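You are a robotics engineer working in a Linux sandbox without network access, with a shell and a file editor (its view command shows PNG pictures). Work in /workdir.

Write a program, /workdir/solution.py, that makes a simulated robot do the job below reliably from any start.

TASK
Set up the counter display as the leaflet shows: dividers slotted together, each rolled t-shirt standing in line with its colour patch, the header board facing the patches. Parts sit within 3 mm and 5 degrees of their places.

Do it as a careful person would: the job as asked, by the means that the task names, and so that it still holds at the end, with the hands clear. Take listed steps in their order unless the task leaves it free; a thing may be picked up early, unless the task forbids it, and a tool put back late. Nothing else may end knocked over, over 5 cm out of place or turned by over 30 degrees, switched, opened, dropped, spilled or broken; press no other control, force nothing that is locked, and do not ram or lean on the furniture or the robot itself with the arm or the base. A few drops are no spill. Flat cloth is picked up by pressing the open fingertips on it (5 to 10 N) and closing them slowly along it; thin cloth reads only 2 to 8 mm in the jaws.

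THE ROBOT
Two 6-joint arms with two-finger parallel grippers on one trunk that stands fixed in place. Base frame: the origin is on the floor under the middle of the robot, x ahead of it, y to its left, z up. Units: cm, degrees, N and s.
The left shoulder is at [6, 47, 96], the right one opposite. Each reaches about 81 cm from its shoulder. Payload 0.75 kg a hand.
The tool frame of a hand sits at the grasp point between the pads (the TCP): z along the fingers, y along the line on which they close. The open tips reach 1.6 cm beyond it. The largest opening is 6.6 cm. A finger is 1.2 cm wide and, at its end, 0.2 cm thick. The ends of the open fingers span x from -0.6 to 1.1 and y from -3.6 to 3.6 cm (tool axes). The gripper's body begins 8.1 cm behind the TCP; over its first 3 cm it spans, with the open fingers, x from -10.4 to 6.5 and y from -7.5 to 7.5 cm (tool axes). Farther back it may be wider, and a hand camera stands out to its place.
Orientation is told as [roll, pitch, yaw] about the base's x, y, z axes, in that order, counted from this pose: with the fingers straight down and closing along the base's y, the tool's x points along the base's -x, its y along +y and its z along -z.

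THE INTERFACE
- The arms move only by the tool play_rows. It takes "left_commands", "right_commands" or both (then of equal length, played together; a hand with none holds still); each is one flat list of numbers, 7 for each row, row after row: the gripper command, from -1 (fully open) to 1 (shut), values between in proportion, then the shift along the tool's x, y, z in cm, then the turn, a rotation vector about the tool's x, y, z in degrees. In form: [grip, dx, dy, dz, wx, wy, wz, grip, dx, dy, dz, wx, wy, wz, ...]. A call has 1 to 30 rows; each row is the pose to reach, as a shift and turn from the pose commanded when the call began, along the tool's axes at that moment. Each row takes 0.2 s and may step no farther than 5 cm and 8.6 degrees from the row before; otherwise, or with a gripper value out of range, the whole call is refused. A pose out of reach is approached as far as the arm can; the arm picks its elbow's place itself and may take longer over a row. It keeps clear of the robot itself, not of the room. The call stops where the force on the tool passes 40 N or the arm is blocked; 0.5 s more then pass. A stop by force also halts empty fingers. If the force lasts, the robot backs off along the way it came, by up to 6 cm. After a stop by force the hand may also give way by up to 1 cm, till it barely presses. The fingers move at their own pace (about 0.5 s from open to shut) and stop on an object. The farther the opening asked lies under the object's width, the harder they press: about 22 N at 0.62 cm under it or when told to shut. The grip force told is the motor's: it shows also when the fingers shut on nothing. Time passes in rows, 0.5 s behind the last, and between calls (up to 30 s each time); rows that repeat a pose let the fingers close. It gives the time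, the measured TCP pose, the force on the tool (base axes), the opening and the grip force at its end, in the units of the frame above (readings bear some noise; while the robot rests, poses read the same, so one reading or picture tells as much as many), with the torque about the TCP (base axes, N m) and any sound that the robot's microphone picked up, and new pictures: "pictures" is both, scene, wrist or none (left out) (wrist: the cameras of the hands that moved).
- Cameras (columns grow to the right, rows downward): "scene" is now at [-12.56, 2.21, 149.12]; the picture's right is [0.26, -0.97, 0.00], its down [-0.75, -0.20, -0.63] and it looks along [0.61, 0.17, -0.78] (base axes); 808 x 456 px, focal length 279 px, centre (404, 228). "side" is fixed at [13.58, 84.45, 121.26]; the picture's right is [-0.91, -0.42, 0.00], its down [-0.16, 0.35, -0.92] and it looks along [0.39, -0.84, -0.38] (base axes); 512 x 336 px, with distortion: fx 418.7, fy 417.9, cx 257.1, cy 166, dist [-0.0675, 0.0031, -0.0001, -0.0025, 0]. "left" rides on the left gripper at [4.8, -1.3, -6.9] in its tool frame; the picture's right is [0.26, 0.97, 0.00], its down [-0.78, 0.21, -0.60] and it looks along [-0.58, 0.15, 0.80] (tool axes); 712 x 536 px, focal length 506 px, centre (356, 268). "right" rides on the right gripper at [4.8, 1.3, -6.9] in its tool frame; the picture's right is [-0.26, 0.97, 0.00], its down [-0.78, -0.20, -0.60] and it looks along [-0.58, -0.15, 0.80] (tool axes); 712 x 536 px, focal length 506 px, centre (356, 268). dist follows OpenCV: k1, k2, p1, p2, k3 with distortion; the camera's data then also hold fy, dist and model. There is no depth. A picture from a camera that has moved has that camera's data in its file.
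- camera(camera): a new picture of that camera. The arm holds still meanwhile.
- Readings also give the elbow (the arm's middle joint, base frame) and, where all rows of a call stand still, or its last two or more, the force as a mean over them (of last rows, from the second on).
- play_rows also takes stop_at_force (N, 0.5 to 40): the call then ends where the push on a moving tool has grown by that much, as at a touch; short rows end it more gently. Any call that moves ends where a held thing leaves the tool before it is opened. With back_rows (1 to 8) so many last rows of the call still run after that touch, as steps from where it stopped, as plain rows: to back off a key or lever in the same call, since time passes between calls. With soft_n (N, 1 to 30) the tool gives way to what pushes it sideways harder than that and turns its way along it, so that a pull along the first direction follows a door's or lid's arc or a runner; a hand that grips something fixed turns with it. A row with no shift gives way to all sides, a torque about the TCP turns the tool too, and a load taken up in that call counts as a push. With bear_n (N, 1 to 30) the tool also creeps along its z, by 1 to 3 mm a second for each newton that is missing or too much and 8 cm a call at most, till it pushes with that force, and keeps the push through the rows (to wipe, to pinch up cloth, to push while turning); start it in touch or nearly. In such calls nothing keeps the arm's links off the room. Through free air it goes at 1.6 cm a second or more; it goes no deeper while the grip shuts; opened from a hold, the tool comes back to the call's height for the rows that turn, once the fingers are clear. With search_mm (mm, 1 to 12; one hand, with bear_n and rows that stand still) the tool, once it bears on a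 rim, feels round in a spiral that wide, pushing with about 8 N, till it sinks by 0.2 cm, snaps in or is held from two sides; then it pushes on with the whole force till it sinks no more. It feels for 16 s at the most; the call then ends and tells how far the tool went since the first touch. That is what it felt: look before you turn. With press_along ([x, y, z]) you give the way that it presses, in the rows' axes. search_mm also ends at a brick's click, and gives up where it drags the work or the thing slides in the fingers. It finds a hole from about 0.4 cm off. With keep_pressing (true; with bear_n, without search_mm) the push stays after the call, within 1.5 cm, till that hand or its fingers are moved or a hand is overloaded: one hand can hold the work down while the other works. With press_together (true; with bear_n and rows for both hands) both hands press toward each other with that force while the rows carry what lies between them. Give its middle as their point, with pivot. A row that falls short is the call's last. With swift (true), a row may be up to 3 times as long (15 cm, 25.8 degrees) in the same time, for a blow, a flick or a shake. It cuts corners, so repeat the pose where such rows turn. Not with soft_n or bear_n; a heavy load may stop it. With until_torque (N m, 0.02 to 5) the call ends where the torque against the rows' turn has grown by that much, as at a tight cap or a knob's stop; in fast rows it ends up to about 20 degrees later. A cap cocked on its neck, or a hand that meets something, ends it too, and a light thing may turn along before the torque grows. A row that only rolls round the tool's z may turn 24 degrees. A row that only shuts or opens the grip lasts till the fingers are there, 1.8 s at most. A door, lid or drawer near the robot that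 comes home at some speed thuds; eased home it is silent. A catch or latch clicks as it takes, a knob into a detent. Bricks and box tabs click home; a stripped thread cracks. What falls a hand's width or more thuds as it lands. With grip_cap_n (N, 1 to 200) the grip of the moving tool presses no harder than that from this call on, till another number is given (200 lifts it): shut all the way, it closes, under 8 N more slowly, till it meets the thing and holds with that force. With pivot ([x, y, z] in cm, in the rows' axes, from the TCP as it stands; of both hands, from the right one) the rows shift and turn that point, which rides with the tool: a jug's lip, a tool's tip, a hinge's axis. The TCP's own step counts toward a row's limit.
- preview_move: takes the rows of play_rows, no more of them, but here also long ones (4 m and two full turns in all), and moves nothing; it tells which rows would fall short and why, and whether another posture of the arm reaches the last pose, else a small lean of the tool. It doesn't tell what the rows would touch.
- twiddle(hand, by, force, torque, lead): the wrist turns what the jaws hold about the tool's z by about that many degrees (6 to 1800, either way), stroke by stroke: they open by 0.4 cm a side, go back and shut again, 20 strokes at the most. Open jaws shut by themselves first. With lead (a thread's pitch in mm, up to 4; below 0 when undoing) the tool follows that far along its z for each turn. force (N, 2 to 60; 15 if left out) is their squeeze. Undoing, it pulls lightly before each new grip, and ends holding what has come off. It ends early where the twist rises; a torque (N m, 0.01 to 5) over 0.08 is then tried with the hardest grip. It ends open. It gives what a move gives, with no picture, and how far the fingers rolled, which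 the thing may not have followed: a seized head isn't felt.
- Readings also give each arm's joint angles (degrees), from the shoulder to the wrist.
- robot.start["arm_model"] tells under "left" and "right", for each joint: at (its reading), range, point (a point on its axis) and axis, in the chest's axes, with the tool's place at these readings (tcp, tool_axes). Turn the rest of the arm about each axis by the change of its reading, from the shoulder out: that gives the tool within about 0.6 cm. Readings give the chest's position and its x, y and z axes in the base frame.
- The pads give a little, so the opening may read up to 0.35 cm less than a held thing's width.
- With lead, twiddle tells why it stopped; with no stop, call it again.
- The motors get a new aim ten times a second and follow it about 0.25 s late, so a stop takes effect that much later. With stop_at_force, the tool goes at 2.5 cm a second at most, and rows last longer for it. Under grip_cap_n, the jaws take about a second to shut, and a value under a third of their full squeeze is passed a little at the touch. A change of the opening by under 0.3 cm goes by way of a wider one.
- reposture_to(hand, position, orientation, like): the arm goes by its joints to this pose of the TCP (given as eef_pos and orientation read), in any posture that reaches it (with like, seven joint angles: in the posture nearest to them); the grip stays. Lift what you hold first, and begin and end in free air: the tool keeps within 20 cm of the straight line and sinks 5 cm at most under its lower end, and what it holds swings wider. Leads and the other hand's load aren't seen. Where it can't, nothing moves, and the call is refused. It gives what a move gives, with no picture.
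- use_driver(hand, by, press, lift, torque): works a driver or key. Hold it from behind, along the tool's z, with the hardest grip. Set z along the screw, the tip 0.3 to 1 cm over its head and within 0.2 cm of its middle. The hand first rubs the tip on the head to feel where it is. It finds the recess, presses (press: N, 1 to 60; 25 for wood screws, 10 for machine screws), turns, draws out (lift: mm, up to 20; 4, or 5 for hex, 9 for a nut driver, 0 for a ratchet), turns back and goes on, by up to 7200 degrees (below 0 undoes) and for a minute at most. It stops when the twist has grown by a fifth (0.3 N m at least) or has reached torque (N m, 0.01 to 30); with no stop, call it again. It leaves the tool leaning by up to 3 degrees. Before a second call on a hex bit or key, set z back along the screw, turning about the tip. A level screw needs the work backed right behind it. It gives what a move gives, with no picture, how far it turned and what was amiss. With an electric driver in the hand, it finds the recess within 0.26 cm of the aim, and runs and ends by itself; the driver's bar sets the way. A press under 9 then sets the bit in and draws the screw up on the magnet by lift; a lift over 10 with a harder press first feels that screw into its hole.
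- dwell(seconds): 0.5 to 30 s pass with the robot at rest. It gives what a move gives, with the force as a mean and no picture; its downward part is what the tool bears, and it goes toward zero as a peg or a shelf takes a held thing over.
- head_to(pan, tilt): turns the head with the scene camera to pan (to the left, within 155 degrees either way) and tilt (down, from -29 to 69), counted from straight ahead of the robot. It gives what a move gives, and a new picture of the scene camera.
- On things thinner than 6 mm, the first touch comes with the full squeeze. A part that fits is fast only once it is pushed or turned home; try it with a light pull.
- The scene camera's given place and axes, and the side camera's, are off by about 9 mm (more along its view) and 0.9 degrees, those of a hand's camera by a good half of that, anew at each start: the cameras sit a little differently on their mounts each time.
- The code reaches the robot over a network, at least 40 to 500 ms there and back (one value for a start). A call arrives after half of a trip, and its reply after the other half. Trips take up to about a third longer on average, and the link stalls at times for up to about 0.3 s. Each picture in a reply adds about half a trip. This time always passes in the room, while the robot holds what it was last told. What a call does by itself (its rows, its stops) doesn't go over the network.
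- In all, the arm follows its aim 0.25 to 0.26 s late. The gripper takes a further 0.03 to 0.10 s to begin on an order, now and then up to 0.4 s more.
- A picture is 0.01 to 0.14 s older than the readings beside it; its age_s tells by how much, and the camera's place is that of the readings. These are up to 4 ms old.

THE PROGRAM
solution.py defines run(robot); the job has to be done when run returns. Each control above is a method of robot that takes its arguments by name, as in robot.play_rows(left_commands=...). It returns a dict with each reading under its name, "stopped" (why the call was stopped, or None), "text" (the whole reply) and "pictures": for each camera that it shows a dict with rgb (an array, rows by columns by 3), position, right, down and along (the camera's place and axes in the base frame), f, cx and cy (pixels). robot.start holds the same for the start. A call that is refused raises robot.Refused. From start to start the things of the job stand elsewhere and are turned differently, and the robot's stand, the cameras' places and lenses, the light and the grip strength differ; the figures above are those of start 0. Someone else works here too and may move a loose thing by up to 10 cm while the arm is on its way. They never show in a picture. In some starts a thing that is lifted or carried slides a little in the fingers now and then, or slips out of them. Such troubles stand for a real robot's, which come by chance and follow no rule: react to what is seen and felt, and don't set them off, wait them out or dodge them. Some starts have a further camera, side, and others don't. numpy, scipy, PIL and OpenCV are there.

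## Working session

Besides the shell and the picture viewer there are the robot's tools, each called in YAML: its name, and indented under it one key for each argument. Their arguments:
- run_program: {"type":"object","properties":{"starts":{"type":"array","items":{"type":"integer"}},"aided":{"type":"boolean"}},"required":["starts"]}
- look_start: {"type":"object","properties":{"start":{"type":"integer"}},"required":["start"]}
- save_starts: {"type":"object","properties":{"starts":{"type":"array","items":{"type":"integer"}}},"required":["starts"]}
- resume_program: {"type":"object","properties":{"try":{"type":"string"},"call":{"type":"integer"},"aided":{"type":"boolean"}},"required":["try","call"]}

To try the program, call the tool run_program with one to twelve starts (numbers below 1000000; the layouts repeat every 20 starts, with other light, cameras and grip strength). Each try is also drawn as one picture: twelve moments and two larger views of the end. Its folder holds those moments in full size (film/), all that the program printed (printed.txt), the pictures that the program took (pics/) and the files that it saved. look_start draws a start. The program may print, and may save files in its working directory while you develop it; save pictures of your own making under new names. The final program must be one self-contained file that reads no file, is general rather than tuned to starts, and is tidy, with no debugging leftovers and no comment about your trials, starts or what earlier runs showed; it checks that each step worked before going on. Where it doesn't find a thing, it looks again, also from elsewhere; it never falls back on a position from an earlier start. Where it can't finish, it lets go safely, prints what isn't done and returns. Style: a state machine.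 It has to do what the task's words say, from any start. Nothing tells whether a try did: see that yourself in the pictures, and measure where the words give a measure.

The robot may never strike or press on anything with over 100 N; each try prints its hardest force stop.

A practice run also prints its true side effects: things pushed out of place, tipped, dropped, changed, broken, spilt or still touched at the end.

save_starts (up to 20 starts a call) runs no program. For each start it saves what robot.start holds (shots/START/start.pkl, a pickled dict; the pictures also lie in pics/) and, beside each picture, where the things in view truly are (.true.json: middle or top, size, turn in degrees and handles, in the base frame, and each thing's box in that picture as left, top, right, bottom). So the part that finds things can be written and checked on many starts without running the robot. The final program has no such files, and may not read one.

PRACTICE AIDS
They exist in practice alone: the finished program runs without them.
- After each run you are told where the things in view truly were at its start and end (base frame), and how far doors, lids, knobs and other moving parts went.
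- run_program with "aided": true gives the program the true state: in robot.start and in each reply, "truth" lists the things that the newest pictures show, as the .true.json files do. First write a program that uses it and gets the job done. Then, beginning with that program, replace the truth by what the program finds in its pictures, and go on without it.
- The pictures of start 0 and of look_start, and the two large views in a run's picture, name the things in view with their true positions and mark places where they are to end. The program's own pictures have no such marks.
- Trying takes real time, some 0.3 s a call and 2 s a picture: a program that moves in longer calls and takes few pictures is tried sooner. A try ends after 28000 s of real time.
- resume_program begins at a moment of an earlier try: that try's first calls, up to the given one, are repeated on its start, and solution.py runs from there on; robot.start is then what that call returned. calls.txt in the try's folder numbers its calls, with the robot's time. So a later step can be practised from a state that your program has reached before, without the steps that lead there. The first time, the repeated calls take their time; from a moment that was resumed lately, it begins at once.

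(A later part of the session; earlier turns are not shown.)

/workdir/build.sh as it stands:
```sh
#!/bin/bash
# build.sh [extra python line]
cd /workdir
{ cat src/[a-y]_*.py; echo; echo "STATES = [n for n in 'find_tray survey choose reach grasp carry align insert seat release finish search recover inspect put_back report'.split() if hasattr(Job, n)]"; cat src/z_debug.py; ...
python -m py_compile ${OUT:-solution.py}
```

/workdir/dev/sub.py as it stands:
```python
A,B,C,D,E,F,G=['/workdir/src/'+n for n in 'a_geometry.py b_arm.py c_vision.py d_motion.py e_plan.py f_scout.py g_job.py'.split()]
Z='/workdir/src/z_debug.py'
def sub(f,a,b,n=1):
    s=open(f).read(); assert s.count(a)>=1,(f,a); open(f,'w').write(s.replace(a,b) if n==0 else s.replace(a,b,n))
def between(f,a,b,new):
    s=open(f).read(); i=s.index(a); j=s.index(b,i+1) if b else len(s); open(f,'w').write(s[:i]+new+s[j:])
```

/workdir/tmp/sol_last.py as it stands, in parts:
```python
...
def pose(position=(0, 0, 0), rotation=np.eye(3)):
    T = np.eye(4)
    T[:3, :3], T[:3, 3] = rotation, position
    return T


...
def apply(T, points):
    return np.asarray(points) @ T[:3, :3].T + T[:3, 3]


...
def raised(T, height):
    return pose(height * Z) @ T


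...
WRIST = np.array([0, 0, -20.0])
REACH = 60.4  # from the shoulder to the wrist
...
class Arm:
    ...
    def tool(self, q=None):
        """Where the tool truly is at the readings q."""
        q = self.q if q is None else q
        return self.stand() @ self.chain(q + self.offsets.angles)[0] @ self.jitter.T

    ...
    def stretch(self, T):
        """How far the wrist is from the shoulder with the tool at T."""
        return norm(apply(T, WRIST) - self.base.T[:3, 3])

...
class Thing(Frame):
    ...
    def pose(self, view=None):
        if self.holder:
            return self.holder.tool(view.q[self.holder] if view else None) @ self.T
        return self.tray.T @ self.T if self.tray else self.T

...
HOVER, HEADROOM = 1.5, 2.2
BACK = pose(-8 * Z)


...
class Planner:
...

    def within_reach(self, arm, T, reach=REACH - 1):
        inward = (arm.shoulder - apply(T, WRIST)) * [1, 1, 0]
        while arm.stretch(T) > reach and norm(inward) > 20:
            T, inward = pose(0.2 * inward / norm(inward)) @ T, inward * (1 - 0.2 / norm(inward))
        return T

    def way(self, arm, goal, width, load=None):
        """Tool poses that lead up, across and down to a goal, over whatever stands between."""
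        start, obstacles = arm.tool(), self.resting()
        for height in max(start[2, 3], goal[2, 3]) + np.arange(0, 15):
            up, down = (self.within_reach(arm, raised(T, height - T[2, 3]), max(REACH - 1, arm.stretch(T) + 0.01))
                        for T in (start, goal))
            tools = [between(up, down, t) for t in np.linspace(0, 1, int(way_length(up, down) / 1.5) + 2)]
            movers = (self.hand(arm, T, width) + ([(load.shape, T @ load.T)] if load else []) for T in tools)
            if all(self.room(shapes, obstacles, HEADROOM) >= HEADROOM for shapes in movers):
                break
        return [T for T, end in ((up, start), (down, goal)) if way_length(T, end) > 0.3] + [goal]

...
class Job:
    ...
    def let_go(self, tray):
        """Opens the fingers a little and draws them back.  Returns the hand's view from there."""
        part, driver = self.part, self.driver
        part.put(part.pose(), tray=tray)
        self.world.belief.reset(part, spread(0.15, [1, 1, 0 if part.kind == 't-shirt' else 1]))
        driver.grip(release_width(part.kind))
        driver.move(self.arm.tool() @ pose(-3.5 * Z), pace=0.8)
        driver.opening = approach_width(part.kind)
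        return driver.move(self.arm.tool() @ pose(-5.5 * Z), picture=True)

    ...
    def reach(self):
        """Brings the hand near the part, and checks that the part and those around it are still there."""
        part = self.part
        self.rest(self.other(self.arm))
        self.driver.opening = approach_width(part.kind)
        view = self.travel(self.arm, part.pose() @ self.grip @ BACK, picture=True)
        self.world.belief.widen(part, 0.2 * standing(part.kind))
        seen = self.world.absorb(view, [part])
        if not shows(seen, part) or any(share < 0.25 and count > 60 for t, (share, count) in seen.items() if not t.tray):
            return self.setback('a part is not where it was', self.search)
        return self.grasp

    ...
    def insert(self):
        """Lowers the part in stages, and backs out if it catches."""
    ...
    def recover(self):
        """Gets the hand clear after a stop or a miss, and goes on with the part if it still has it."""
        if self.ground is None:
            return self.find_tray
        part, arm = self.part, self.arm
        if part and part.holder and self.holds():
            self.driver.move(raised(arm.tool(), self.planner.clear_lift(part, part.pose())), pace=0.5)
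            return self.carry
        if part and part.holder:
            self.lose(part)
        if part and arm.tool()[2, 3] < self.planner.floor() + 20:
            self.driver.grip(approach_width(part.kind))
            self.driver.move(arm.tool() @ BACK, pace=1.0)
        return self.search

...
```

```bash
cd /workdir; python - <<'EOF'
import sys; sys.path.insert(0,'dev')
from sub import *
between(E,'    def within_reach(','    def way(','''    def within_reach(self, arm, T, origin=None):
        """T, drawn towards the shoulder till it is in easy reach, or no farther out than the pose it is reached from."""
        reach = max(REACH - 1, 0 if origin is None else arm.stretch(origin) + 0.01)
        inward = (arm.shoulder - apply(T, WRIST)) * [1, 1, 0]
        poses = (pose(inward * share) @ T for share in np.arange(0, 0.7, 0.002))
        return next((near for near in poses if arm.stretch(near) < reach), T)

    def withdrawn(self, arm, T, distance):
        """A tool pose drawn back along the fingers."""
        return self.within_reach(arm, T @ pose(-distance * Z), T)

''')
sub(E,'''            up, down = (self.within_reach(arm, raised(T, height - T[2, 3]), max(REACH - 1, arm.stretch(T) + 0.01))
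                        for T in (start, goal))''','''            up, down = (self.within_reach(arm, raised(T, height - T[2, 3]), T) for T in (start, goal))''')
sub(E,"BACK = pose(-8 * Z)\n","")
sub(G,"part.pose() @ self.grip @ BACK","self.planner.withdrawn(self.arm, part.pose() @ self.grip, 8)")
sub(G,"self.arm.tool() @ pose(-5.5 * Z)","self.planner.withdrawn(self.arm, self.arm.tool(), 5.5)")
sub(G,"self.arm.tool() @ pose(-3.5 * Z)","self.planner.withdrawn(self.arm, self.arm.tool(), 3.5)")
sub(G,"arm.tool() @ BACK","self.planner.withdrawn(arm, arm.tool(), 8)")
EOF
(python dev/kin.py 009_start24 009_start34 > tmp/k1.txt 2>&1 &) ; python dev/kin.py 009_start35 009_start27 > tmp/k2.txt 2>&1; sleep 10; cat tmp/k1.txt tmp/k2.txt; ./build.sh
```

```text
runs/009_start24 left 0 moves 20 t 1127 cpu 130 
 min [ -16.  -14.   29.  -37.   25. -117.] at [374. 374. 377. 317. 266.   3.] 
 max [ 62.4  65.6 127.6  70.  106.4  70.9  13.6   0. ] at [ 48. 375. 284. 391. 374. 349. 374. 378.]
runs/009_start34 left 0 moves 20 t 1123 cpu 131 
 min [ -16.  -13.   24.  -20.   32. -118.] at [373. 373. 377. 115. 283.   3.] 
 max [ 62.2  67.8 125.1  71.3 108.4  64.1  13.3   0. ] at [368. 375. 284. 391. 373. 119. 373.  53.]
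runs/009_start35 left 0 moves 20 t 1125 cpu 137 
 min [ -15.  -17.   32.  -32.   27. -121.] at [374. 374. 237. 317. 266.   3.] 
 max [ 63.7  61.2 125.3  65.1 103.9  65.   13.2   0. ] at [125. 375.  77. 391. 374. 317. 374. 151.]
runs/009_start27 left 0 moves 20 t 1130 cpu 135 
 min [ -15.  -14.   27.  -28.   26. -122.] at [375. 375. 378. 317. 266.   3.] 
 max [ 62.3  66.5 122.8  70.3 107.8  74.2  13.6   0. ] at [126. 376. 300. 392. 375. 350. 375. 179.]
```

```bash
cd /workdir; nohup sh -c 'for i in $(seq 1 600); do echo $(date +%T) $(free -m | awk "/Mem/{print \$3,\$7}") $(ps -eo rss,args | grep -v grep | grep python | awk "{printf \"%d \", \$1/1024}"); sleep 6; done' > tmp/mem.txt 2>&1 &
echo started
```

```text
started
```

run_program:
  starts: [36,37,38,39,41,42,43,44]

```text
start 36: the program ran to its end; ended at 1544 s after 463 calls; force stops 0; side effects: none; picture: runs/010_start36/film.png
truly, at the start (base frame, cm): long divider middle [43.7, 33.0, 78.0], turned -90.0 degrees; long divider middle [59.3, 33.0, 78.0], turned -90.0 degrees; short divider middle [38.5, 33.0, 78.0], turned -90.0 degrees; short divider middle [48.9, 33.0, 78.0], turned -90.0 degrees; short divider middle [54.1, 33.0, 78.0], turned -90.0 degrees; header board middle [64.5, 33.0, 83.4], turned -90.0 degrees; rolled pink t-shirt middle [61.5, -29.1, 79.7], turned -115.0 degrees; rolled pink t-shirt middle [61.5, -13.5, 79.7], turned -90.0 degrees; rolled pink t-shirt middle [61.5, -21.3, 79.7], turned -65.0 degrees; rolled yellow t-shirt middle [61.5, -36.9, 79.7], turned -40.0 degrees; rolled yellow t-shirt middle [41.5, -13.5, 79.7], turned -140.0 degrees; rolled yellow t-shirt middle [51.5, -29.1, 79.7], turned -115.0 degrees; rolled green t-shirt middle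 [41.5, -36.9, 79.7], turned -90.0 degrees; rolled green t-shirt middle [41.5, -29.1, 79.7], turned -65.0 degrees; rolled green t-shirt middle [51.5, -36.9, 79.7], turned -40.0 degrees; rolled blue t-shirt middle [41.5, -21.3, 79.7], turned -140.0 degrees
truly, at the end (base frame, cm): long divider middle [53.9, 4.0, 78.6], turned -90.0 degrees; long divider middle [48.6, 4.0, 78.6], turned -90.0 degrees; short divider middle [51.2, 9.3, 78.6], turned 0.0 degrees; short divider middle [51.3, 4.0, 78.6], turned 0.0 degrees; short divider middle [51.3, -1.3, 78.6], turned 0.0 degrees; header board middle [59.3, 4.0, 84.0], turned -90.0 degrees; rolled pink t-shirt middle [56.5, 12.0, 80.3], turned -55.0 degrees; rolled pink t-shirt middle [46.0, 11.8, 80.3], turned -110.0 degrees; rolled pink t-shirt middle [51.3, 11.9, 80.3], turned -15.0 degrees; rolled yellow t-shirt middle [51.1, 6.6, 80.3], turned -50.0 degrees; rolled yellow t-shirt middle [56.6, 6.7, 80.3], turned -160.0 degrees; rolled yellow t-shirt middle [45.8, 6.6, 80.3], turned -145.0 degrees; rolled green t-shirt middle [51.3, 1.3, 80.3], turned -120.0 degrees; rolled green t-shirt middle [46.0, 1.4, 80.3], turned -95.0 degrees; rolled green t-shirt middle [56.6, 1.3, 80.3], turned -70.0 degrees; rolled blue t-shirt middle [46.0, -3.8, 80.3], turned -170.0 degrees
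t-shirt at (-5.5, -7.9) in the tray: it is 0.24 cm and 0.2 degrees off
calls 463 done 18 cpu 296

start 37: the program ran to its end; ended at 1847 s after 511 calls; force stops 0; side effects: none; picture: runs/010_start37/film.png
truly, at the start (base frame, cm): long divider middle [43.7, 33.0, 78.0], turned -90.0 degrees; long divider middle [59.3, 33.0, 78.0], turned -90.0 degrees; short divider middle [38.5, 33.0, 78.0], turned -90.0 degrees; short divider middle [48.9, 33.0, 78.0], turned -90.0 degrees; short divider middle [54.1, 33.0, 78.0], turned -90.0 degrees; header board middle [64.5, 33.0, 83.4], turned -90.0 degrees; rolled pink t-shirt middle [61.5, -29.1, 79.7], turned -115.0 degrees; rolled pink t-shirt middle [61.5, -13.5, 79.7], turned -90.0 degrees; rolled pink t-shirt middle [61.5, -21.3, 79.7], turned -65.0 degrees; rolled yellow t-shirt middle [61.5, -36.9, 79.7], turned -40.0 degrees; rolled yellow t-shirt middle [41.5, -13.5, 79.7], turned -140.0 degrees; rolled yellow t-shirt middle [51.5, -29.1, 79.7], turned -115.0 degrees; rolled green t-shirt middle [41.5, -36.9, 79.7], turned -90.0 degrees; rolled green t-shirt middle [41.5, -29.1, 79.7], turned -65.0 degrees; rolled green t-shirt middle [51.5, -36.9, 79.7], turned -40.0 degrees; rolled blue t-shirt middle [41.5, -21.3, 79.7], turned -140.0 degrees
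truly, at the end (base frame, cm): long divider middle [54.0, 4.0, 78.6], turned -90.0 degrees; long divider middle [48.7, 4.0, 78.6], turned -90.0 degrees; short divider middle [51.3, 9.3, 78.6], turned 0.0 degrees; short divider middle [51.3, 4.0, 78.6], turned 0.0 degrees; short divider middle [51.3, -1.3, 78.6], turned 0.0 degrees; header board middle [59.4, 4.0, 84.0], turned -90.0 degrees; rolled pink t-shirt middle [56.6, 11.9, 80.3], turned -5.0 degrees; rolled pink t-shirt middle [45.9, 12.1, 80.3], turned -110.0 degrees; rolled pink t-shirt middle [51.4, 11.9, 80.3], turned -15.0 degrees; rolled yellow t-shirt middle [51.4, 6.7, 80.3], turned -60.0 degrees; rolled yellow t-shirt middle [56.5, 6.7, 80.3], turned -160.0 degrees; rolled yellow t-shirt middle [46.1, 6.7, 80.3], turned -145.0 degrees; rolled green t-shirt middle [46.0, 1.4, 80.3], turned 0.0 degrees; rolled green t-shirt middle [51.5, 1.3, 80.3], turned -106.0 degrees; rolled green t-shirt middle [56.6, 1.4, 80.3], turned -70.0 degrees; rolled blue t-shirt middle [46.1, -4.0, 80.3], turned -180.0 degrees
t-shirt at (5.1, 7.9) in the tray: it is 0.24 cm and 0.6 degrees off
t-shirt at (5.1, -7.9) in the tray: stopped in row 8 (right hand): the held thing left the tool; the commanded pose is now the measured one
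calls 511 done 17 cpu 322

start 38: the program ran to its end; ended at 1519 s after 453 calls; force stops 0; side effects: none; picture: runs/010_start38/film.png
truly, at the start (base frame, cm): long divider middle [43.7, 33.0, 78.0], turned -90.0 degrees; long divider middle [59.3, 33.0, 78.0], turned -90.0 degrees; short divider middle [38.5, 33.0, 78.0], turned -90.0 degrees; short divider middle [48.9, 33.0, 78.0], turned -90.0 degrees; short divider middle [54.1, 33.0, 78.0], turned -90.0 degrees; header board middle [64.5, 33.0, 83.4], turned -90.0 degrees; rolled pink t-shirt middle [61.5, -29.1, 79.7], turned -115.0 degrees; rolled pink t-shirt middle [61.5, -13.5, 79.7], turned -90.0 degrees; rolled pink t-shirt middle [61.5, -21.3, 79.7], turned -65.0 degrees; rolled yellow t-shirt middle [61.5, -36.9, 79.7], turned -40.0 degrees; rolled yellow t-shirt middle [41.5, -13.5, 79.7], turned -140.0 degrees; rolled yellow t-shirt middle [51.5, -29.1, 79.7], turned -115.0 degrees; rolled green t-shirt middle [41.5, -36.9, 79.7], turned -90.0 degrees; rolled green t-shirt middle [41.5, -29.1, 79.7], turned -65.0 degrees; rolled green t-shirt middle [51.5, -36.9, 79.7], turned -40.0 degrees; rolled blue t-shirt middle [41.5, -21.3, 79.7], turned -140.0 degrees
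truly, at the end (base frame, cm): long divider middle [53.9, 4.0, 78.6], turned -90.0 degrees; long divider middle [48.6, 4.0, 78.6], turned -90.0 degrees; short divider middle [51.3, -1.3, 78.6], turned 0.0 degrees; short divider middle [51.3, 9.3, 78.6], turned 0.0 degrees; short divider middle [51.3, 4.0, 78.6], turned 0.0 degrees; header board middle [59.3, 4.0, 84.0], turned -90.0 degrees; rolled pink t-shirt middle [56.6, 12.0, 80.3], turned -56.0 degrees; rolled pink t-shirt middle [45.9, 12.0, 80.3], turned -110.0 degrees; rolled pink t-shirt middle [51.2, 12.0, 80.3], turned -15.0 degrees; rolled yellow t-shirt middle [51.2, 6.7, 80.3], turned -50.0 degrees; rolled yellow t-shirt middle [56.6, 6.7, 80.3], turned -160.0 degrees; rolled yellow t-shirt middle [46.0, 6.6, 80.3], turned -146.0 degrees; rolled green t-shirt middle [45.9, 1.4, 80.3], turned -120.0 degrees; rolled green t-shirt middle [51.1, 1.5, 80.3], turned -115.0 degrees; rolled green t-shirt middle [56.4, 1.4, 80.3], turned -60.0 degrees; rolled blue t-shirt middle [45.9, -3.9, 80.3], turned -80.0 degrees
calls 453 done 18 cpu 308

start 39: the program ran to its end; ended at 1508 s after 451 calls; force stops 0; side effects: none; picture: runs/010_start39/film.png
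truly, at the start (base frame, cm): long divider middle [43.7, 33.0, 78.0], turned -90.0 degrees; long divider middle [59.3, 33.0, 78.0], turned -90.0 degrees; short divider middle [38.5, 33.0, 78.0], turned -90.0 degrees; short divider middle [48.9, 33.0, 78.0], turned -90.0 degrees; short divider middle [54.1, 33.0, 78.0], turned -90.0 degrees; header board middle [64.5, 33.0, 83.4], turned -90.0 degrees; rolled pink t-shirt middle [61.5, -29.1, 79.7], turned -115.0 degrees; rolled pink t-shirt middle [61.5, -13.5, 79.7], turned -90.0 degrees; rolled pink t-shirt middle [61.5, -21.3, 79.7], turned -65.0 degrees; rolled yellow t-shirt middle [61.5, -36.9, 79.7], turned -40.0 degrees; rolled yellow t-shirt middle [41.5, -13.5, 79.7], turned -140.0 degrees; rolled yellow t-shirt middle [51.5, -29.1, 79.7], turned -115.0 degrees; rolled green t-shirt middle [41.5, -36.9, 79.7], turned -90.0 degrees; rolled green t-shirt middle [41.5, -29.1, 79.7], turned -65.0 degrees; rolled green t-shirt middle [51.5, -36.9, 79.7], turned -40.0 degrees; rolled blue t-shirt middle [41.5, -21.3, 79.7], turned -140.0 degrees
truly, at the end (base frame, cm): long divider middle [53.9, 4.0, 78.6], turned -90.0 degrees; long divider middle [48.6, 4.0, 78.6], turned -90.0 degrees; short divider middle [51.3, 9.3, 78.6], turned -1.0 degrees; short divider middle [51.2, 4.0, 78.6], turned 0.0 degrees; short divider middle [51.2, -1.3, 78.6], turned -1.0 degrees; header board middle [59.3, 4.1, 84.0], turned -90.0 degrees; rolled pink t-shirt middle [56.5, 12.0, 80.3], turned -45.0 degrees; rolled pink t-shirt middle [46.1, 12.0, 80.3], turned -110.0 degrees; rolled pink t-shirt middle [51.3, 12.0, 80.3], turned -25.0 degrees; rolled yellow t-shirt middle [51.3, 6.7, 80.3], turned -60.0 degrees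; rolled yellow t-shirt middle [56.5, 6.7, 80.3], turned -160.0 degrees; rolled yellow t-shirt middle [45.9, 6.6, 80.3], turned -145.0 degrees; rolled green t-shirt middle [46.0, 1.4, 80.3], turned 0.0 degrees; rolled green t-shirt middle [51.3, 1.5, 80.3], turned -105.0 degrees; rolled green t-shirt middle [56.6, 1.2, 80.3], turned -60.0 degrees; rolled blue t-shirt middle [45.9, -3.9, 80.3], turned -90.0 degrees
calls 451 done 18 cpu 303

start 41: the program ran to its end; ended at 1674 s after 478 calls; force stops 0; side effects: none; picture: runs/010_start41/film.png
truly, at the start (base frame, cm): long divider middle [43.7, 33.0, 78.0], turned -90.0 degrees; long divider middle [59.3, 33.0, 78.0], turned -90.0 degrees; short divider middle [38.5, 33.0, 78.0], turned -90.0 degrees; short divider middle [48.9, 33.0, 78.0], turned -90.0 degrees; short divider middle [54.1, 33.0, 78.0], turned -90.0 degrees; header board middle [64.5, 33.0, 83.4], turned -90.0 degrees; rolled pink t-shirt middle [61.5, -29.1, 79.7], turned -115.0 degrees; rolled pink t-shirt middle [61.5, -13.5, 79.7], turned -90.0 degrees; rolled pink t-shirt middle [61.5, -21.3, 79.7], turned -65.0 degrees; rolled yellow t-shirt middle [61.5, -36.9, 79.7], turned -40.0 degrees; rolled yellow t-shirt middle [41.5, -13.5, 79.7], turned -140.0 degrees; rolled yellow t-shirt middle [51.5, -29.1, 79.7], turned -115.0 degrees; rolled green t-shirt middle [41.5, -36.9, 79.7], turned -90.0 degrees; rolled green t-shirt middle [41.5, -29.1, 79.7], turned -65.0 degrees; rolled green t-shirt middle [51.5, -36.9, 79.7], turned -40.0 degrees; rolled blue t-shirt middle [41.5, -21.3, 79.7], turned -140.0 degrees
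truly, at the end (base frame, cm): long divider middle [53.9, 4.0, 78.6], turned -90.0 degrees; long divider middle [48.7, 4.0, 78.6], turned -90.0 degrees; short divider middle [51.3, 9.3, 78.6], turned 0.0 degrees; short divider middle [51.3, 4.0, 78.6], turned 0.0 degrees; short divider middle [51.3, -1.3, 78.6], turned 0.0 degrees; header board middle [59.3, 4.0, 84.0], turned -90.0 degrees; rolled pink t-shirt middle [56.5, 12.0, 80.3], turned -55.0 degrees; rolled pink t-shirt middle [46.1, 12.1, 80.3], turned -110.0 degrees; rolled pink t-shirt middle [51.3, 11.9, 80.3], turned -16.0 degrees; rolled yellow t-shirt middle [51.2, 6.7, 80.3], turned -50.0 degrees; rolled yellow t-shirt middle [56.5, 6.6, 80.3], turned -160.0 degrees; rolled yellow t-shirt middle [46.0, 6.7, 80.3], turned -135.0 degrees; rolled green t-shirt middle [46.0, 1.4, 80.3], turned 0.0 degrees; rolled green t-shirt middle [51.4, 1.3, 80.3], turned -105.0 degrees; rolled green t-shirt middle [56.6, 1.5, 80.3], turned -70.0 degrees; rolled blue t-shirt middle [46.1, -3.9, 80.3], turned 180.0 degrees
t-shirt at (-0.2, -2.6) in the tray: it is 0.24 cm and 0.1 degrees off
header board at (7.8, 0.0) in the tray: the part catches on its way in
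header board at (7.8, 0.0) in the tray: the part catches on its way in
calls 478 done 18 cpu 304

start 42: the program ran to its end; ended at 1597 s after 458 calls; force stops 0; side effects: none; picture: runs/010_start42/film.png
truly, at the start (base frame, cm): long divider middle [43.7, 33.0, 78.0], turned -90.0 degrees; long divider middle [59.3, 33.0, 78.0], turned -90.0 degrees; short divider middle [38.5, 33.0, 78.0], turned -90.0 degrees; short divider middle [48.9, 33.0, 78.0], turned -90.0 degrees; short divider middle [54.1, 33.0, 78.0], turned -90.0 degrees; header board middle [64.5, 33.0, 83.4], turned -90.0 degrees; rolled pink t-shirt middle [61.5, -29.1, 79.7], turned -115.0 degrees; rolled pink t-shirt middle [61.5, -13.5, 79.7], turned -90.0 degrees; rolled pink t-shirt middle [61.5, -21.3, 79.7], turned -65.0 degrees; rolled yellow t-shirt middle [61.5, -36.9, 79.7], turned -40.0 degrees; rolled yellow t-shirt middle [41.5, -13.5, 79.7], turned -140.0 degrees; rolled yellow t-shirt middle [51.5, -29.1, 79.7], turned -115.0 degrees; rolled green t-shirt middle [41.5, -36.9, 79.7], turned -90.0 degrees; rolled green t-shirt middle [41.5, -29.1, 79.7], turned -65.0 degrees; rolled green t-shirt middle [51.5, -36.9, 79.7], turned -40.0 degrees; rolled blue t-shirt middle [41.5, -21.3, 79.7], turned -140.0 degrees
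truly, at the end (base frame, cm): long divider middle [53.9, 4.0, 78.6], turned -90.0 degrees; long divider middle [48.6, 3.9, 78.6], turned -90.0 degrees; short divider middle [51.3, 9.3, 78.6], turned 0.0 degrees; short divider middle [51.3, 4.0, 78.6], turned 0.0 degrees; short divider middle [51.3, -1.3, 78.6], turned 1.0 degrees; header board middle [59.3, 4.1, 84.0], turned -90.0 degrees; rolled pink t-shirt middle [56.6, 11.9, 80.3], turned -43.0 degrees; rolled pink t-shirt middle [46.0, 12.0, 80.3], turned -110.0 degrees; rolled pink t-shirt middle [51.2, 11.9, 80.3], turned -38.0 degrees; rolled yellow t-shirt middle [51.3, 6.7, 80.3], turned -50.0 degrees; rolled yellow t-shirt middle [56.6, 6.7, 80.3], turned -160.0 degrees; rolled yellow t-shirt middle [45.8, 6.7, 80.3], turned -145.0 degrees; rolled green t-shirt middle [51.2, 1.3, 80.3], turned -120.0 degrees; rolled green t-shirt middle [46.1, 1.3, 80.3], turned -95.0 degrees; rolled green t-shirt middle [56.4, 1.4, 80.3], turned -60.0 degrees; rolled blue t-shirt middle [46.0, -3.9, 80.3], turned -100.0 degrees
calls 458 done 18 cpu 296

start 43: the program ran to its end; ended at 1578 s after 472 calls; force stops 0; side effects: none; picture: runs/010_start43/film.png
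truly, at the start (base frame, cm): long divider middle [43.7, 33.0, 78.0], turned -90.0 degrees; long divider middle [59.3, 33.0, 78.0], turned -90.0 degrees; short divider middle [38.5, 33.0, 78.0], turned -90.0 degrees; short divider middle [48.9, 33.0, 78.0], turned -90.0 degrees; short divider middle [54.1, 33.0, 78.0], turned -90.0 degrees; header board middle [64.5, 33.0, 83.4], turned -90.0 degrees; rolled pink t-shirt middle [61.5, -29.1, 79.7], turned -115.0 degrees; rolled pink t-shirt middle [61.5, -13.5, 79.7], turned -90.0 degrees; rolled pink t-shirt middle [61.5, -21.3, 79.7], turned -65.0 degrees; rolled yellow t-shirt middle [61.5, -36.9, 79.7], turned -40.0 degrees; rolled yellow t-shirt middle [41.5, -13.5, 79.7], turned -140.0 degrees; rolled yellow t-shirt middle [51.5, -29.1, 79.7], turned -115.0 degrees; rolled green t-shirt middle [41.5, -36.9, 79.7], turned -90.0 degrees; rolled green t-shirt middle [41.5, -29.1, 79.7], turned -65.0 degrees; rolled green t-shirt middle [51.5, -36.9, 79.7], turned -40.0 degrees; rolled blue t-shirt middle [41.5, -21.3, 79.7], turned -140.0 degrees
truly, at the end (base frame, cm): long divider middle [53.8, 4.2, 78.6], turned -90.0 degrees; long divider middle [48.5, 4.1, 78.6], turned -90.0 degrees; short divider middle [51.2, 9.4, 78.6], turned 1.0 degrees; short divider middle [51.2, 4.1, 78.6], turned 1.0 degrees; short divider middle [51.2, -1.2, 78.6], turned 1.0 degrees; header board middle [59.2, 4.1, 84.0], turned -90.0 degrees; rolled pink t-shirt middle [56.5, 12.1, 80.3], turned -54.0 degrees; rolled pink t-shirt middle [45.8, 12.0, 80.3], turned -109.0 degrees; rolled pink t-shirt middle [51.2, 12.2, 80.3], turned -14.0 degrees; rolled yellow t-shirt middle [51.3, 6.7, 80.3], turned -59.0 degrees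; rolled yellow t-shirt middle [56.4, 6.7, 80.3], turned -159.0 degrees; rolled yellow t-shirt middle [45.7, 6.8, 80.3], turned -134.0 degrees; rolled green t-shirt middle [51.3, 1.6, 80.3], turned -119.0 degrees; rolled green t-shirt middle [45.8, 1.5, 80.3], turned -84.0 degrees; rolled green t-shirt middle [56.4, 1.5, 80.3], turned -70.0 degrees; rolled blue t-shirt middle [45.8, -3.9, 80.3], turned -99.0 degrees
t-shirt at (5.1, 2.6) in the tray: it is 0.28 cm and 0.4 degrees off
calls 472 done 18 cpu 314

start 44: the program ran to its end; ended at 2125 s after 541 calls; force stops 0; side effects: none; picture: runs/010_start44/film.png
truly, at the start (base frame, cm): long divider middle [43.7, 33.0, 78.0], turned -90.0 degrees; long divider middle [59.3, 33.0, 78.0], turned -90.0 degrees; short divider middle [38.5, 33.0, 78.0], turned -90.0 degrees; short divider middle [48.9, 33.0, 78.0], turned -90.0 degrees; short divider middle [54.1, 33.0, 78.0], turned -90.0 degrees; header board middle [64.5, 33.0, 83.4], turned -90.0 degrees; rolled pink t-shirt middle [61.5, -29.1, 79.7], turned -115.0 degrees; rolled pink t-shirt middle [61.5, -13.5, 79.7], turned -90.0 degrees; rolled pink t-shirt middle [61.5, -21.3, 79.7], turned -65.0 degrees; rolled yellow t-shirt middle [61.5, -36.9, 79.7], turned -40.0 degrees; rolled yellow t-shirt middle [41.5, -13.5, 79.7], turned -140.0 degrees; rolled yellow t-shirt middle [51.5, -29.1, 79.7], turned -115.0 degrees; rolled green t-shirt middle [41.5, -36.9, 79.7], turned -90.0 degrees; rolled green t-shirt middle [41.5, -29.1, 79.7], turned -65.0 degrees; rolled green t-shirt middle [51.5, -36.9, 79.7], turned -40.0 degrees; rolled blue t-shirt middle [41.5, -21.3, 79.7], turned -140.0 degrees
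truly, at the end (base frame, cm): long divider middle [53.8, 4.1, 78.6], turned -90.0 degrees; long divider middle [48.6, 4.1, 78.6], turned -90.0 degrees; short divider middle [51.2, 9.3, 78.6], turned 0.0 degrees; short divider middle [51.2, 4.0, 78.6], turned 0.0 degrees; short divider middle [51.2, -1.2, 78.6], turned 0.0 degrees; header board middle [65.1, 36.1, 83.4], turned -90.0 degrees; rolled pink t-shirt middle [56.6, 12.0, 80.3], turned -25.0 degrees; rolled pink t-shirt middle [45.9, 12.0, 80.3], turned -110.0 degrees; rolled pink t-shirt middle [51.2, 12.0, 80.3], turned -15.0 degrees; rolled yellow t-shirt middle [51.3, 6.8, 80.3], turned -60.0 degrees; rolled yellow t-shirt middle [56.4, 6.7, 80.3], turned -160.0 degrees; rolled yellow t-shirt middle [46.0, 6.8, 80.3], turned -145.0 degrees; rolled green t-shirt middle [45.8, 1.6, 80.3], turned 0.0 degrees; rolled green t-shirt middle [51.2, 1.4, 80.3], turned -105.0 degrees; rolled green t-shirt middle [56.5, 1.4, 80.3], turned -60.0 degrees; rolled blue t-shirt middle [45.9, -3.9, 80.3], turned 180.0 degrees
header board at (7.8, 0.0) in the tray: stopped in row 5 (left hand): the held thing left the tool; the commanded pose is now the measured one
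header board at (7.8, 0.0) in the tray: there is no way to bring it there
header board at (7.8, 0.0) in the tray: there is no way to bring it there
header board at (7.8, 0.0) in the tray: there is no way to bring it there
header board at (7.8, 0.0) in the tray: there is no way to bring it there
header board at (7.8, 0.0) in the tray: there is no way to bring it there
Not done: header board at (7.8, 0.0) in the tray
calls 541 done 17 cpu 395
```

```bash
cd /workdir; sort -k2 -n tmp/mem.txt | tail -2; grep -n -B14 -A50 "STOPPED" runs/010_start37/trace.txt | grep -v " look .* cam 0.0. tr:[0-9./]* [0-9.]*s" | cut -c1-220; tail -20 runs/010_start37/trace.txt
```

```text
21:30:32 1873 2111 27 16 4 3 279 16 4 3 255 16 4 3 271 16 4 3 204 16 4 3 209 16 4 3 207 16 4 3 207 16 4 3 198
21:30:25 1907 2076 27 16 4 3 256 16 4 3 235 16 4 3 271 16 4 3 255 16 4 3 209 16 4 3 207 16 4 3 240 16 4 3 198
444-379 down 4.37 True lag 0.21 part [-0.04 0.01 0.19 -0.22 0.29 -0.07] tray [51.71 4.32 75.04] -0.03 w 4.25
446-381 down -0.10 True lag 0.17 part [0.02 0.04 0.16 0.14 -0.13 -0.02] tray [51.70 4.32 75.04] -0.04 w 4.25
447-381 seat [0.02 0.04 0.00] 0.07
448-381 seat [0.02 0.04 0.00] 0.07
449-381 seat [0.02 0.04 0.00] 0.07
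450-381 seat [0.02 0.04 0.00] 0.07
453-385 placed t-shirt [True True] [0.07 0.16] [0.05 0.06 0.00 0.16 0.04 -0.02]
454-385 == plan right t-3 [51.68 -13.19 75.06] -> [56.80 -3.64 75.64] cost 3.41 tilt 32 grip [-0.33 0.00 8.19] yaw [-0.00 39.99] str [48.42 55.74] q 37 85 -35 40; 51 57 0 40;
456-387   settle [0.14 0.16 -0.04 0.12 0.03 0.38] [-0.07 0.27 -0.43 0.35 -0.18 -0.65] [-1.00 1.00 -1.00 -1.00 -1.00 1.00]
457:390 STOPPED stopped in row 8 (right hand): the held thing left the tool; the commanded pose is now the measured one
458-391 SETBACK t-shirt at (5.1, -7.9) in the tray stopped in row 8 (right hand): the held thing left the tool; the commanded pose is now the measured one
459-393 recover -> search t=1386 w 6.59
462-397  look 397 l cam 0.01 tr:0.97/523 lo:0.62/42 sh:0.46/71 [0.05 -0.02 0.00 -0.00 -0.00 -0.03] 1.2s
480-419 check header board [64.66 33.38 75.05] 0.87 2042
481-419 check t-shirt [46.34 7.09 75.64] 0.90 667
482-419 check t-shirt [51.66 1.65 75.65] 0.87 595
483-419 check t-shirt [51.41 -13.59 75.06] 0.94 1127
484-419 check t-shirt [46.18 12.40 75.64] 0.92 673
485-419 check t-shirt [51.71 -21.00 75.05] 0.95 889
486-419 check t-shirt [56.74 7.09 75.60] 0.88 486
487-419 check t-shirt [56.75 1.69 75.63] 0.84 521
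488-419 check t-shirt [41.68 -21.00 75.07] 0.98 683
489-419 check t-shirt [51.69 12.20 75.64] 0.89 578
490-419 check t-shirt [51.57 6.97 75.65] 0.91 543
491-419 check t-shirt [56.81 12.18 75.62] 0.90 494
492-419 check t-shirt [46.22 1.69 75.65] 0.88 687
493-419 search -> choose t=1528 w 6.59
494-419 == plan right t-3 [51.41 -13.59 75.06] -> [56.77 -3.66 75.64] cost 3.41 tilt 28 grip [-0.25 0.00 8.21] yaw [70.00 49.82] str [48.70 57.21] q 37 84 28 41; 54 49 7 50;
496-421   settle [0.16 -0.15 0.08 -0.01 -0.14 -0.13] [-0.19 -0.05 -0.08 -0.10 0.02 -0.01] [1.00 1.00 -1.00 1.00 -1.00 -1.00]
497-424 carry -> align t=1549 w 4.21
498-425  look 425 l cam 0.00 tr:0.91/758 t-3*:0.90/84 [-0.09 -0.03 0.00 -0.10 -0.15 0.05] 0.7s
499-426  look 426 r cam 0.01 tr:0.86/21 t-3*:0.76/59 [0.04 -0.07 0.03 0.81 0.23 -0.43] 0.4s
500-427   settle [-0.08 0.03 0.06 0.23 0.15 -0.12] [0.01 -0.21 0.31 0.23 -0.14 0.11] [-1.00 1.00 1.00 1.00 -1.00 -1.00]
501-429  look 429 l cam 0.00 tr:0.90/719 t-3*:0.92/53 [0.00 -0.00 0.03 0.01 -0.32 -0.01] 0.7s
502-429 down 4.37 True lag 0.23 part [0.14 0.03 0.20 0.36 -0.62 -0.13] tray [51.71 4.31 75.04] -0.05 w 4.21
503-431  look 431 l cam 0.00 tr:0.90/720 t-3*:0.79/24 [0.03 0.00 -0.01 -0.01 0.57 0.01] 0.7s
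504-431 down -0.10 True lag 0.47 part [0.17 0.10 0.45 -0.27 0.29 -0.31] tray [51.71 4.31 75.04] -0.06 w 4.21
505-431 seat [0.17 0.10 0.00] 0.37
506-432 seat [-0.08 0.07 -0.00] -0.04
507-432 seat [-0.08 0.07 -0.00] -0.04
511 report -> None t=1847 w 6.61
511 end tr [51.63 4.38 75.04] -0.04
511 end lo [54.13 4.34 75.62] -0.13
511 end lo [48.82 4.40 75.62] -0.07
511 end sh [51.41 9.69 75.60] 89.78
511 end sh [51.45 -1.01 75.61] 90.01
511 end sh [51.44 4.40 75.61] -90.18
511 end he [59.55 4.40 75.59] 0.20
511 end t-1 [46.23 7.07 75.65] 39.84
511 end t-2 [51.65 1.70 75.64] 39.89
511 end t-3 [56.68 -3.56 75.61] 49.94
511 end t-0 [46.06 12.44 75.64] 50.09
511 end t-3 [51.34 -3.46 75.65] 40.09
511 end t-1 [56.65 7.13 75.61] -80.06
511 end t-2 [56.68 1.77 75.61] 39.90
511 end t-3 [46.21 -3.59 75.65] 39.86
511 end t-0 [51.60 12.27 75.64] -30.02
511 end t-1 [51.51 7.06 75.64] 40.14
511 end t-0 [56.73 12.23 75.60] -40.13
511 end t-2 [46.16 1.72 75.66] 49.94
```

View /workdir/runs/010_start37/film.png

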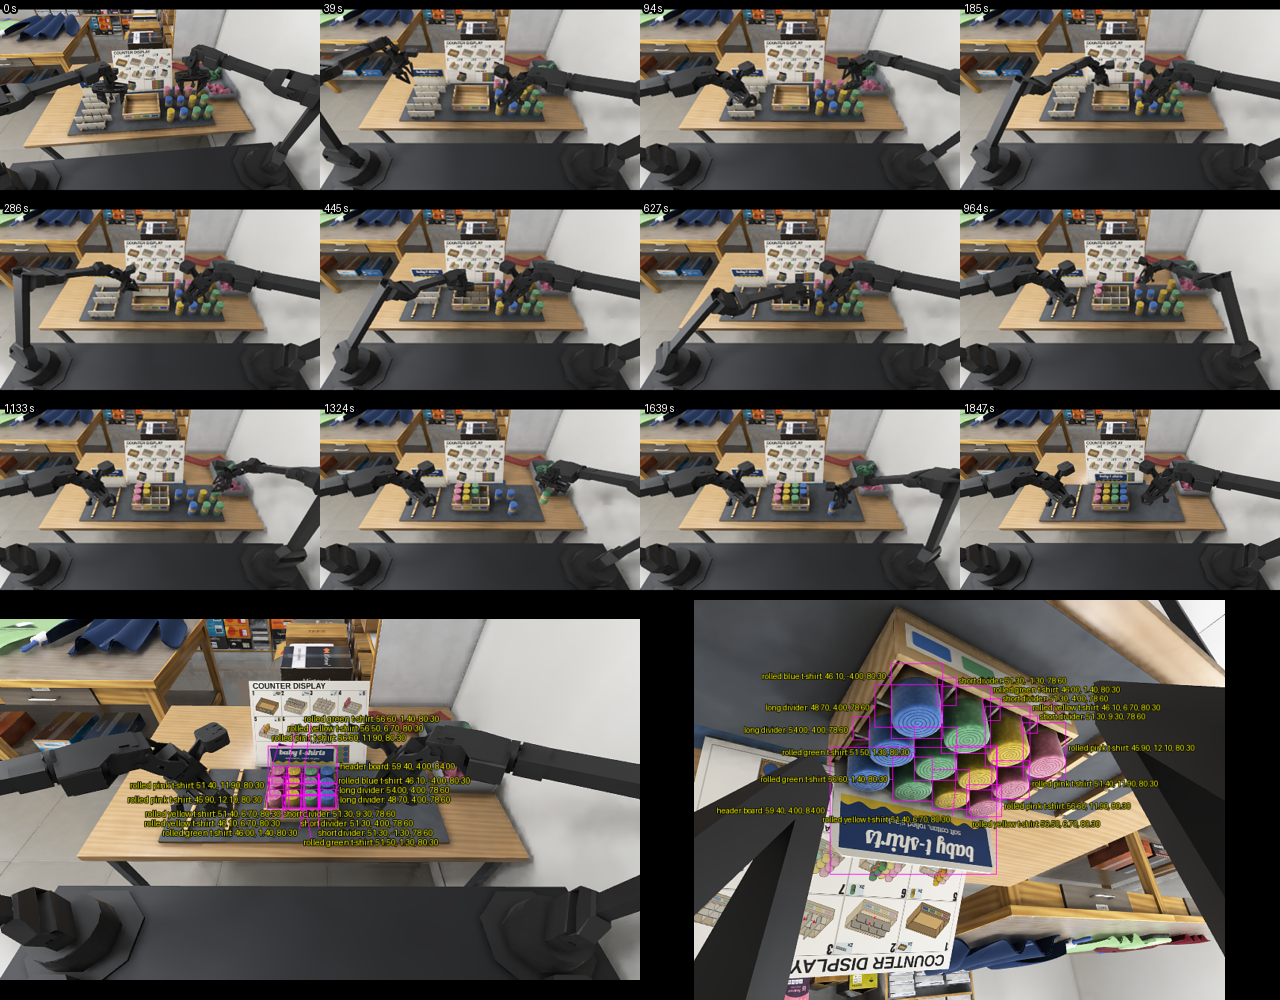

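```bash
cd /workdir; grep -n -B8 -A42 "STOPPED" runs/010_start44/trace.txt | cut -c1-220; tail -20 runs/010_start44/trace.txt | head -9; ls runs/010_start44/ov | tail -70 | tr '\n' ' '
```

```text
500-413 check t-shirt [51.42 6.87 75.84] 0.92 287
501-413 check t-shirt [45.92 1.67 75.85] 0.93 356
502-413 check t-shirt [56.72 12.07 75.82] 0.89 256
503-413 inspected [[0.11 0.21] [0.04 0.50] [0.03 0.20] [0.11 0.45] [0.13 0.16] [0.14 0.33] [0.05 0.44] [0.03 0.54] [0.22 0.03] [0.07 0.77] [0.06 0.27] [0.03 0.11]]
504-413 inspect -> choose t=1416 w 6.56
505-413 == plan left he [64.62 33.16 75.25] -> [59.34 4.16 75.83] cost 10.29 tilt 65 grip [-0.00 4.37 15.64] yaw [-90.10 -89.90] str [59.87 57.62] q 66 30 66 96; 57 48 70 66;
506-414  look 414 l cam 0.04 tr:0.68/98 he:0.94/122 [0.03 0.05 -0.02 0.03 0.00 0.25] 0.6s
507-415   settle [-0.13 0.07 -0.27 0.02 0.40 -0.06] [-0.07 -0.07 0.65 -0.11 0.03 -0.22] [1.00 1.00 -1.00 1.00 -1.00 1.00]
508:418 STOPPED stopped in row 5 (left hand): the held thing left the tool; the commanded pose is now the measured one
509-419 SETBACK header board at (7.8, 0.0) in the tray stopped in row 5 (left hand): the held thing left the tool; the commanded pose is now the measured one
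510-419 recover -> search t=1436 w 0.00
511-422  look 422 l cam 0.00 tr:0.92/619 lo:0.50/12 sh:0.50/12 he:0.18/45 1.2s
512-423  look 423 l cam 0.00 tr:0.95/220 sh:0.62/21 0.7s
513-424  look 424 l cam 0.01 tr:0.96/430 he:0.35/52 1.4s
514-425  look 425 l cam 0.01 tr:0.93/397 he:0.34/191 1.4s
515-426  look 426 l cam 0.00 tr:0.85/181 he:0.58/234 [0.56 0.05 0.03 -0.23 1.09 -0.33] 0.4s
516-427  look 427 l cam 0.00 tr:0.95/135 sh:0.58/24 he:0.45/272 0.6s
517-428  look 428 l cam 0.00 tr:0.91/500 lo:0.57/14 lo:0.50/18 sh:0.40/20 he:0.30/102 1.2s
518-429  look 429 l cam 0.00 tr:0.90/625 sh:0.33/18 sh:0.43/14 1.3s
519-431  look 431 l cam 0.00 tr:1.00/24 0.2s
520-432  look 432 l cam 0.00 tr:0.87/227 he:0.61/198 0.5s
521-434  look 434 r cam 0.00 tr:0.94/617 he:0.49/245 [0.06 -0.02 0.00 -0.00 -0.00 -0.04] 1.2s
522-435  look 435 r cam 0.01 tr:0.86/618 sh:0.43/14 he:0.22/115 1.4s
523-436  look 436 r cam 0.00 tr:0.98/496 lo:0.62/13 he:0.20/131 1.2s
524-437  look 437 r cam 0.01 tr:0.84/642 sh:0.46/13 sh:0.31/13 he:0.09/85 1.4s
525-438  look 438 r cam 0.00 tr:0.89/180 0.5s
526-439  look 439 r cam 0.00 tr:0.91/172 0.4s
527-440  look 440 r cam 0.00 tr:0.91/630 sh:0.50/16 he:0.42/65 1.2s
528-441  look 441 r cam 0.01 tr:0.91/618 sh:0.50/12 sh:0.50/14 he:0.29/151 0.9s
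529-443  look 443 r cam 0.00 tr:0.84/31 0.3s
530-444  look 444 r cam 0.00 tr:0.94/298 0.4s
531-445 check header board [65.21 33.27 75.26] 0.39 2018
532-445 found header board [65.08 36.30 75.38] 0.47 0.74 1955 None
533-445 search -> choose t=1579 w 6.60
534-445 SETBACK header board at (7.8, 0.0) in the tray there is no way to bring it there
535-445 choose -> search t=1579 w 6.60
536-446  look 446 l cam 0.01 tr:0.91/623 lo:0.58/12 [0.23 0.05 0.00 0.16 0.01 0.45] 0.7s
537-447  look 447 l cam 0.01 tr:0.95/233 0.8s
538-448  look 448 l cam 0.01 tr:0.96/411 he:0.49/57 1.4s
539-449  look 449 l cam 0.01 tr:0.93/419 sh:0.58/12 [0.06 -0.01 -0.00 -0.00 -0.00 0.12] [-0.22 -0.07 0.02 -0.12 -0.32 0.06] 0.7s
540-450  look 450 l cam 0.00 tr:0.85/193 0.3s
541-451  look 451 l cam 0.00 tr:0.94/138 sh:0.60/25 0.4s
542-452  look 452 l cam 0.00 tr:0.93/516 lo:0.50/14 lo:0.44/18 sh:0.38/21 sh:0.40/15 [0.04 0.04 -0.00 -0.00 -0.00 -0.06] 0.9s
543-453  look 453 l cam 0.00 tr:0.90/624 lo:0.58/19 sh:0.38/16 sh:0.29/14 t-1:0.58/12 [-0.04 0.03 -0.00 -0.00 -0.00 0.01] 1.1s
544-455  look 455 l cam 0.00 tr:1.00/20 0.3s
545-456  look 456 l cam 0.00 tr:0.88/237 0.4s
546-458  look 458 r cam 0.01 tr:0.92/623 0.8s
547-459  look 459 r cam 0.01 tr:0.84/622 he:0.51/114 1.3s
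548-460  look 460 r cam 0.01 tr:0.96/501 lo:0.46/13 1.3s
549-461  look 461 r cam 0.01 tr:0.84/642 sh:0.38/13 sh:0.31/13 he:0.60/89 [0.08 0.00 0.00 0.00 0.00 -0.14] 1.3s
550-462  look 462 r cam 0.00 tr:0.89/181 0.4s
541 report -> None t=2124 w 6.60
541 end tr [51.48 4.08 75.23] 0.02
541 end lo [53.97 4.17 75.83] -0.02
541 end lo [48.63 4.15 75.82] -0.02
541 end sh [51.27 9.34 75.80] 89.92
541 end sh [51.28 4.04 75.80] 89.96
541 end sh [51.25 -1.21 75.80] 90.29
541 end t-2 [51.34 1.43 75.84] 39.94
541 end t-1 [46.10 6.79 75.84] 40.04
458.jpg 459.jpg 460.jpg 461.jpg 462.jpg 463.jpg 464.jpg 465.jpg 467.jpg 468.jpg 470.jpg 471.jpg 472.jpg 473.jpg 474.jpg 475.jpg 476.jpg 477.jpg 479.jpg 480.jpg 482.jpg 483.jpg 484.jpg 485.jpg 486.jpg 487.jpg 488.jpg 489.jpg 491.jpg 492.jpg 494.jpg 495.jpg 496.jpg 497.jpg 498.jpg 499.jpg 500.jpg 501.jpg 503.jpg 504.jpg 506.jpg 507.jpg 508.jpg 509.jpg 510.jpg 511.jpg 512.jpg 513.jpg 515.jpg 516.jpg 518.jpg 519.jpg 520.jpg 521.jpg 522.jpg 523.jpg 524.jpg 525.jpg 527.jpg 528.jpg 530.jpg 531.jpg 532.jpg 533.jpg 534.jpg 535.jpg 536.jpg 537.jpg 539.jpg 540.jpg 
```

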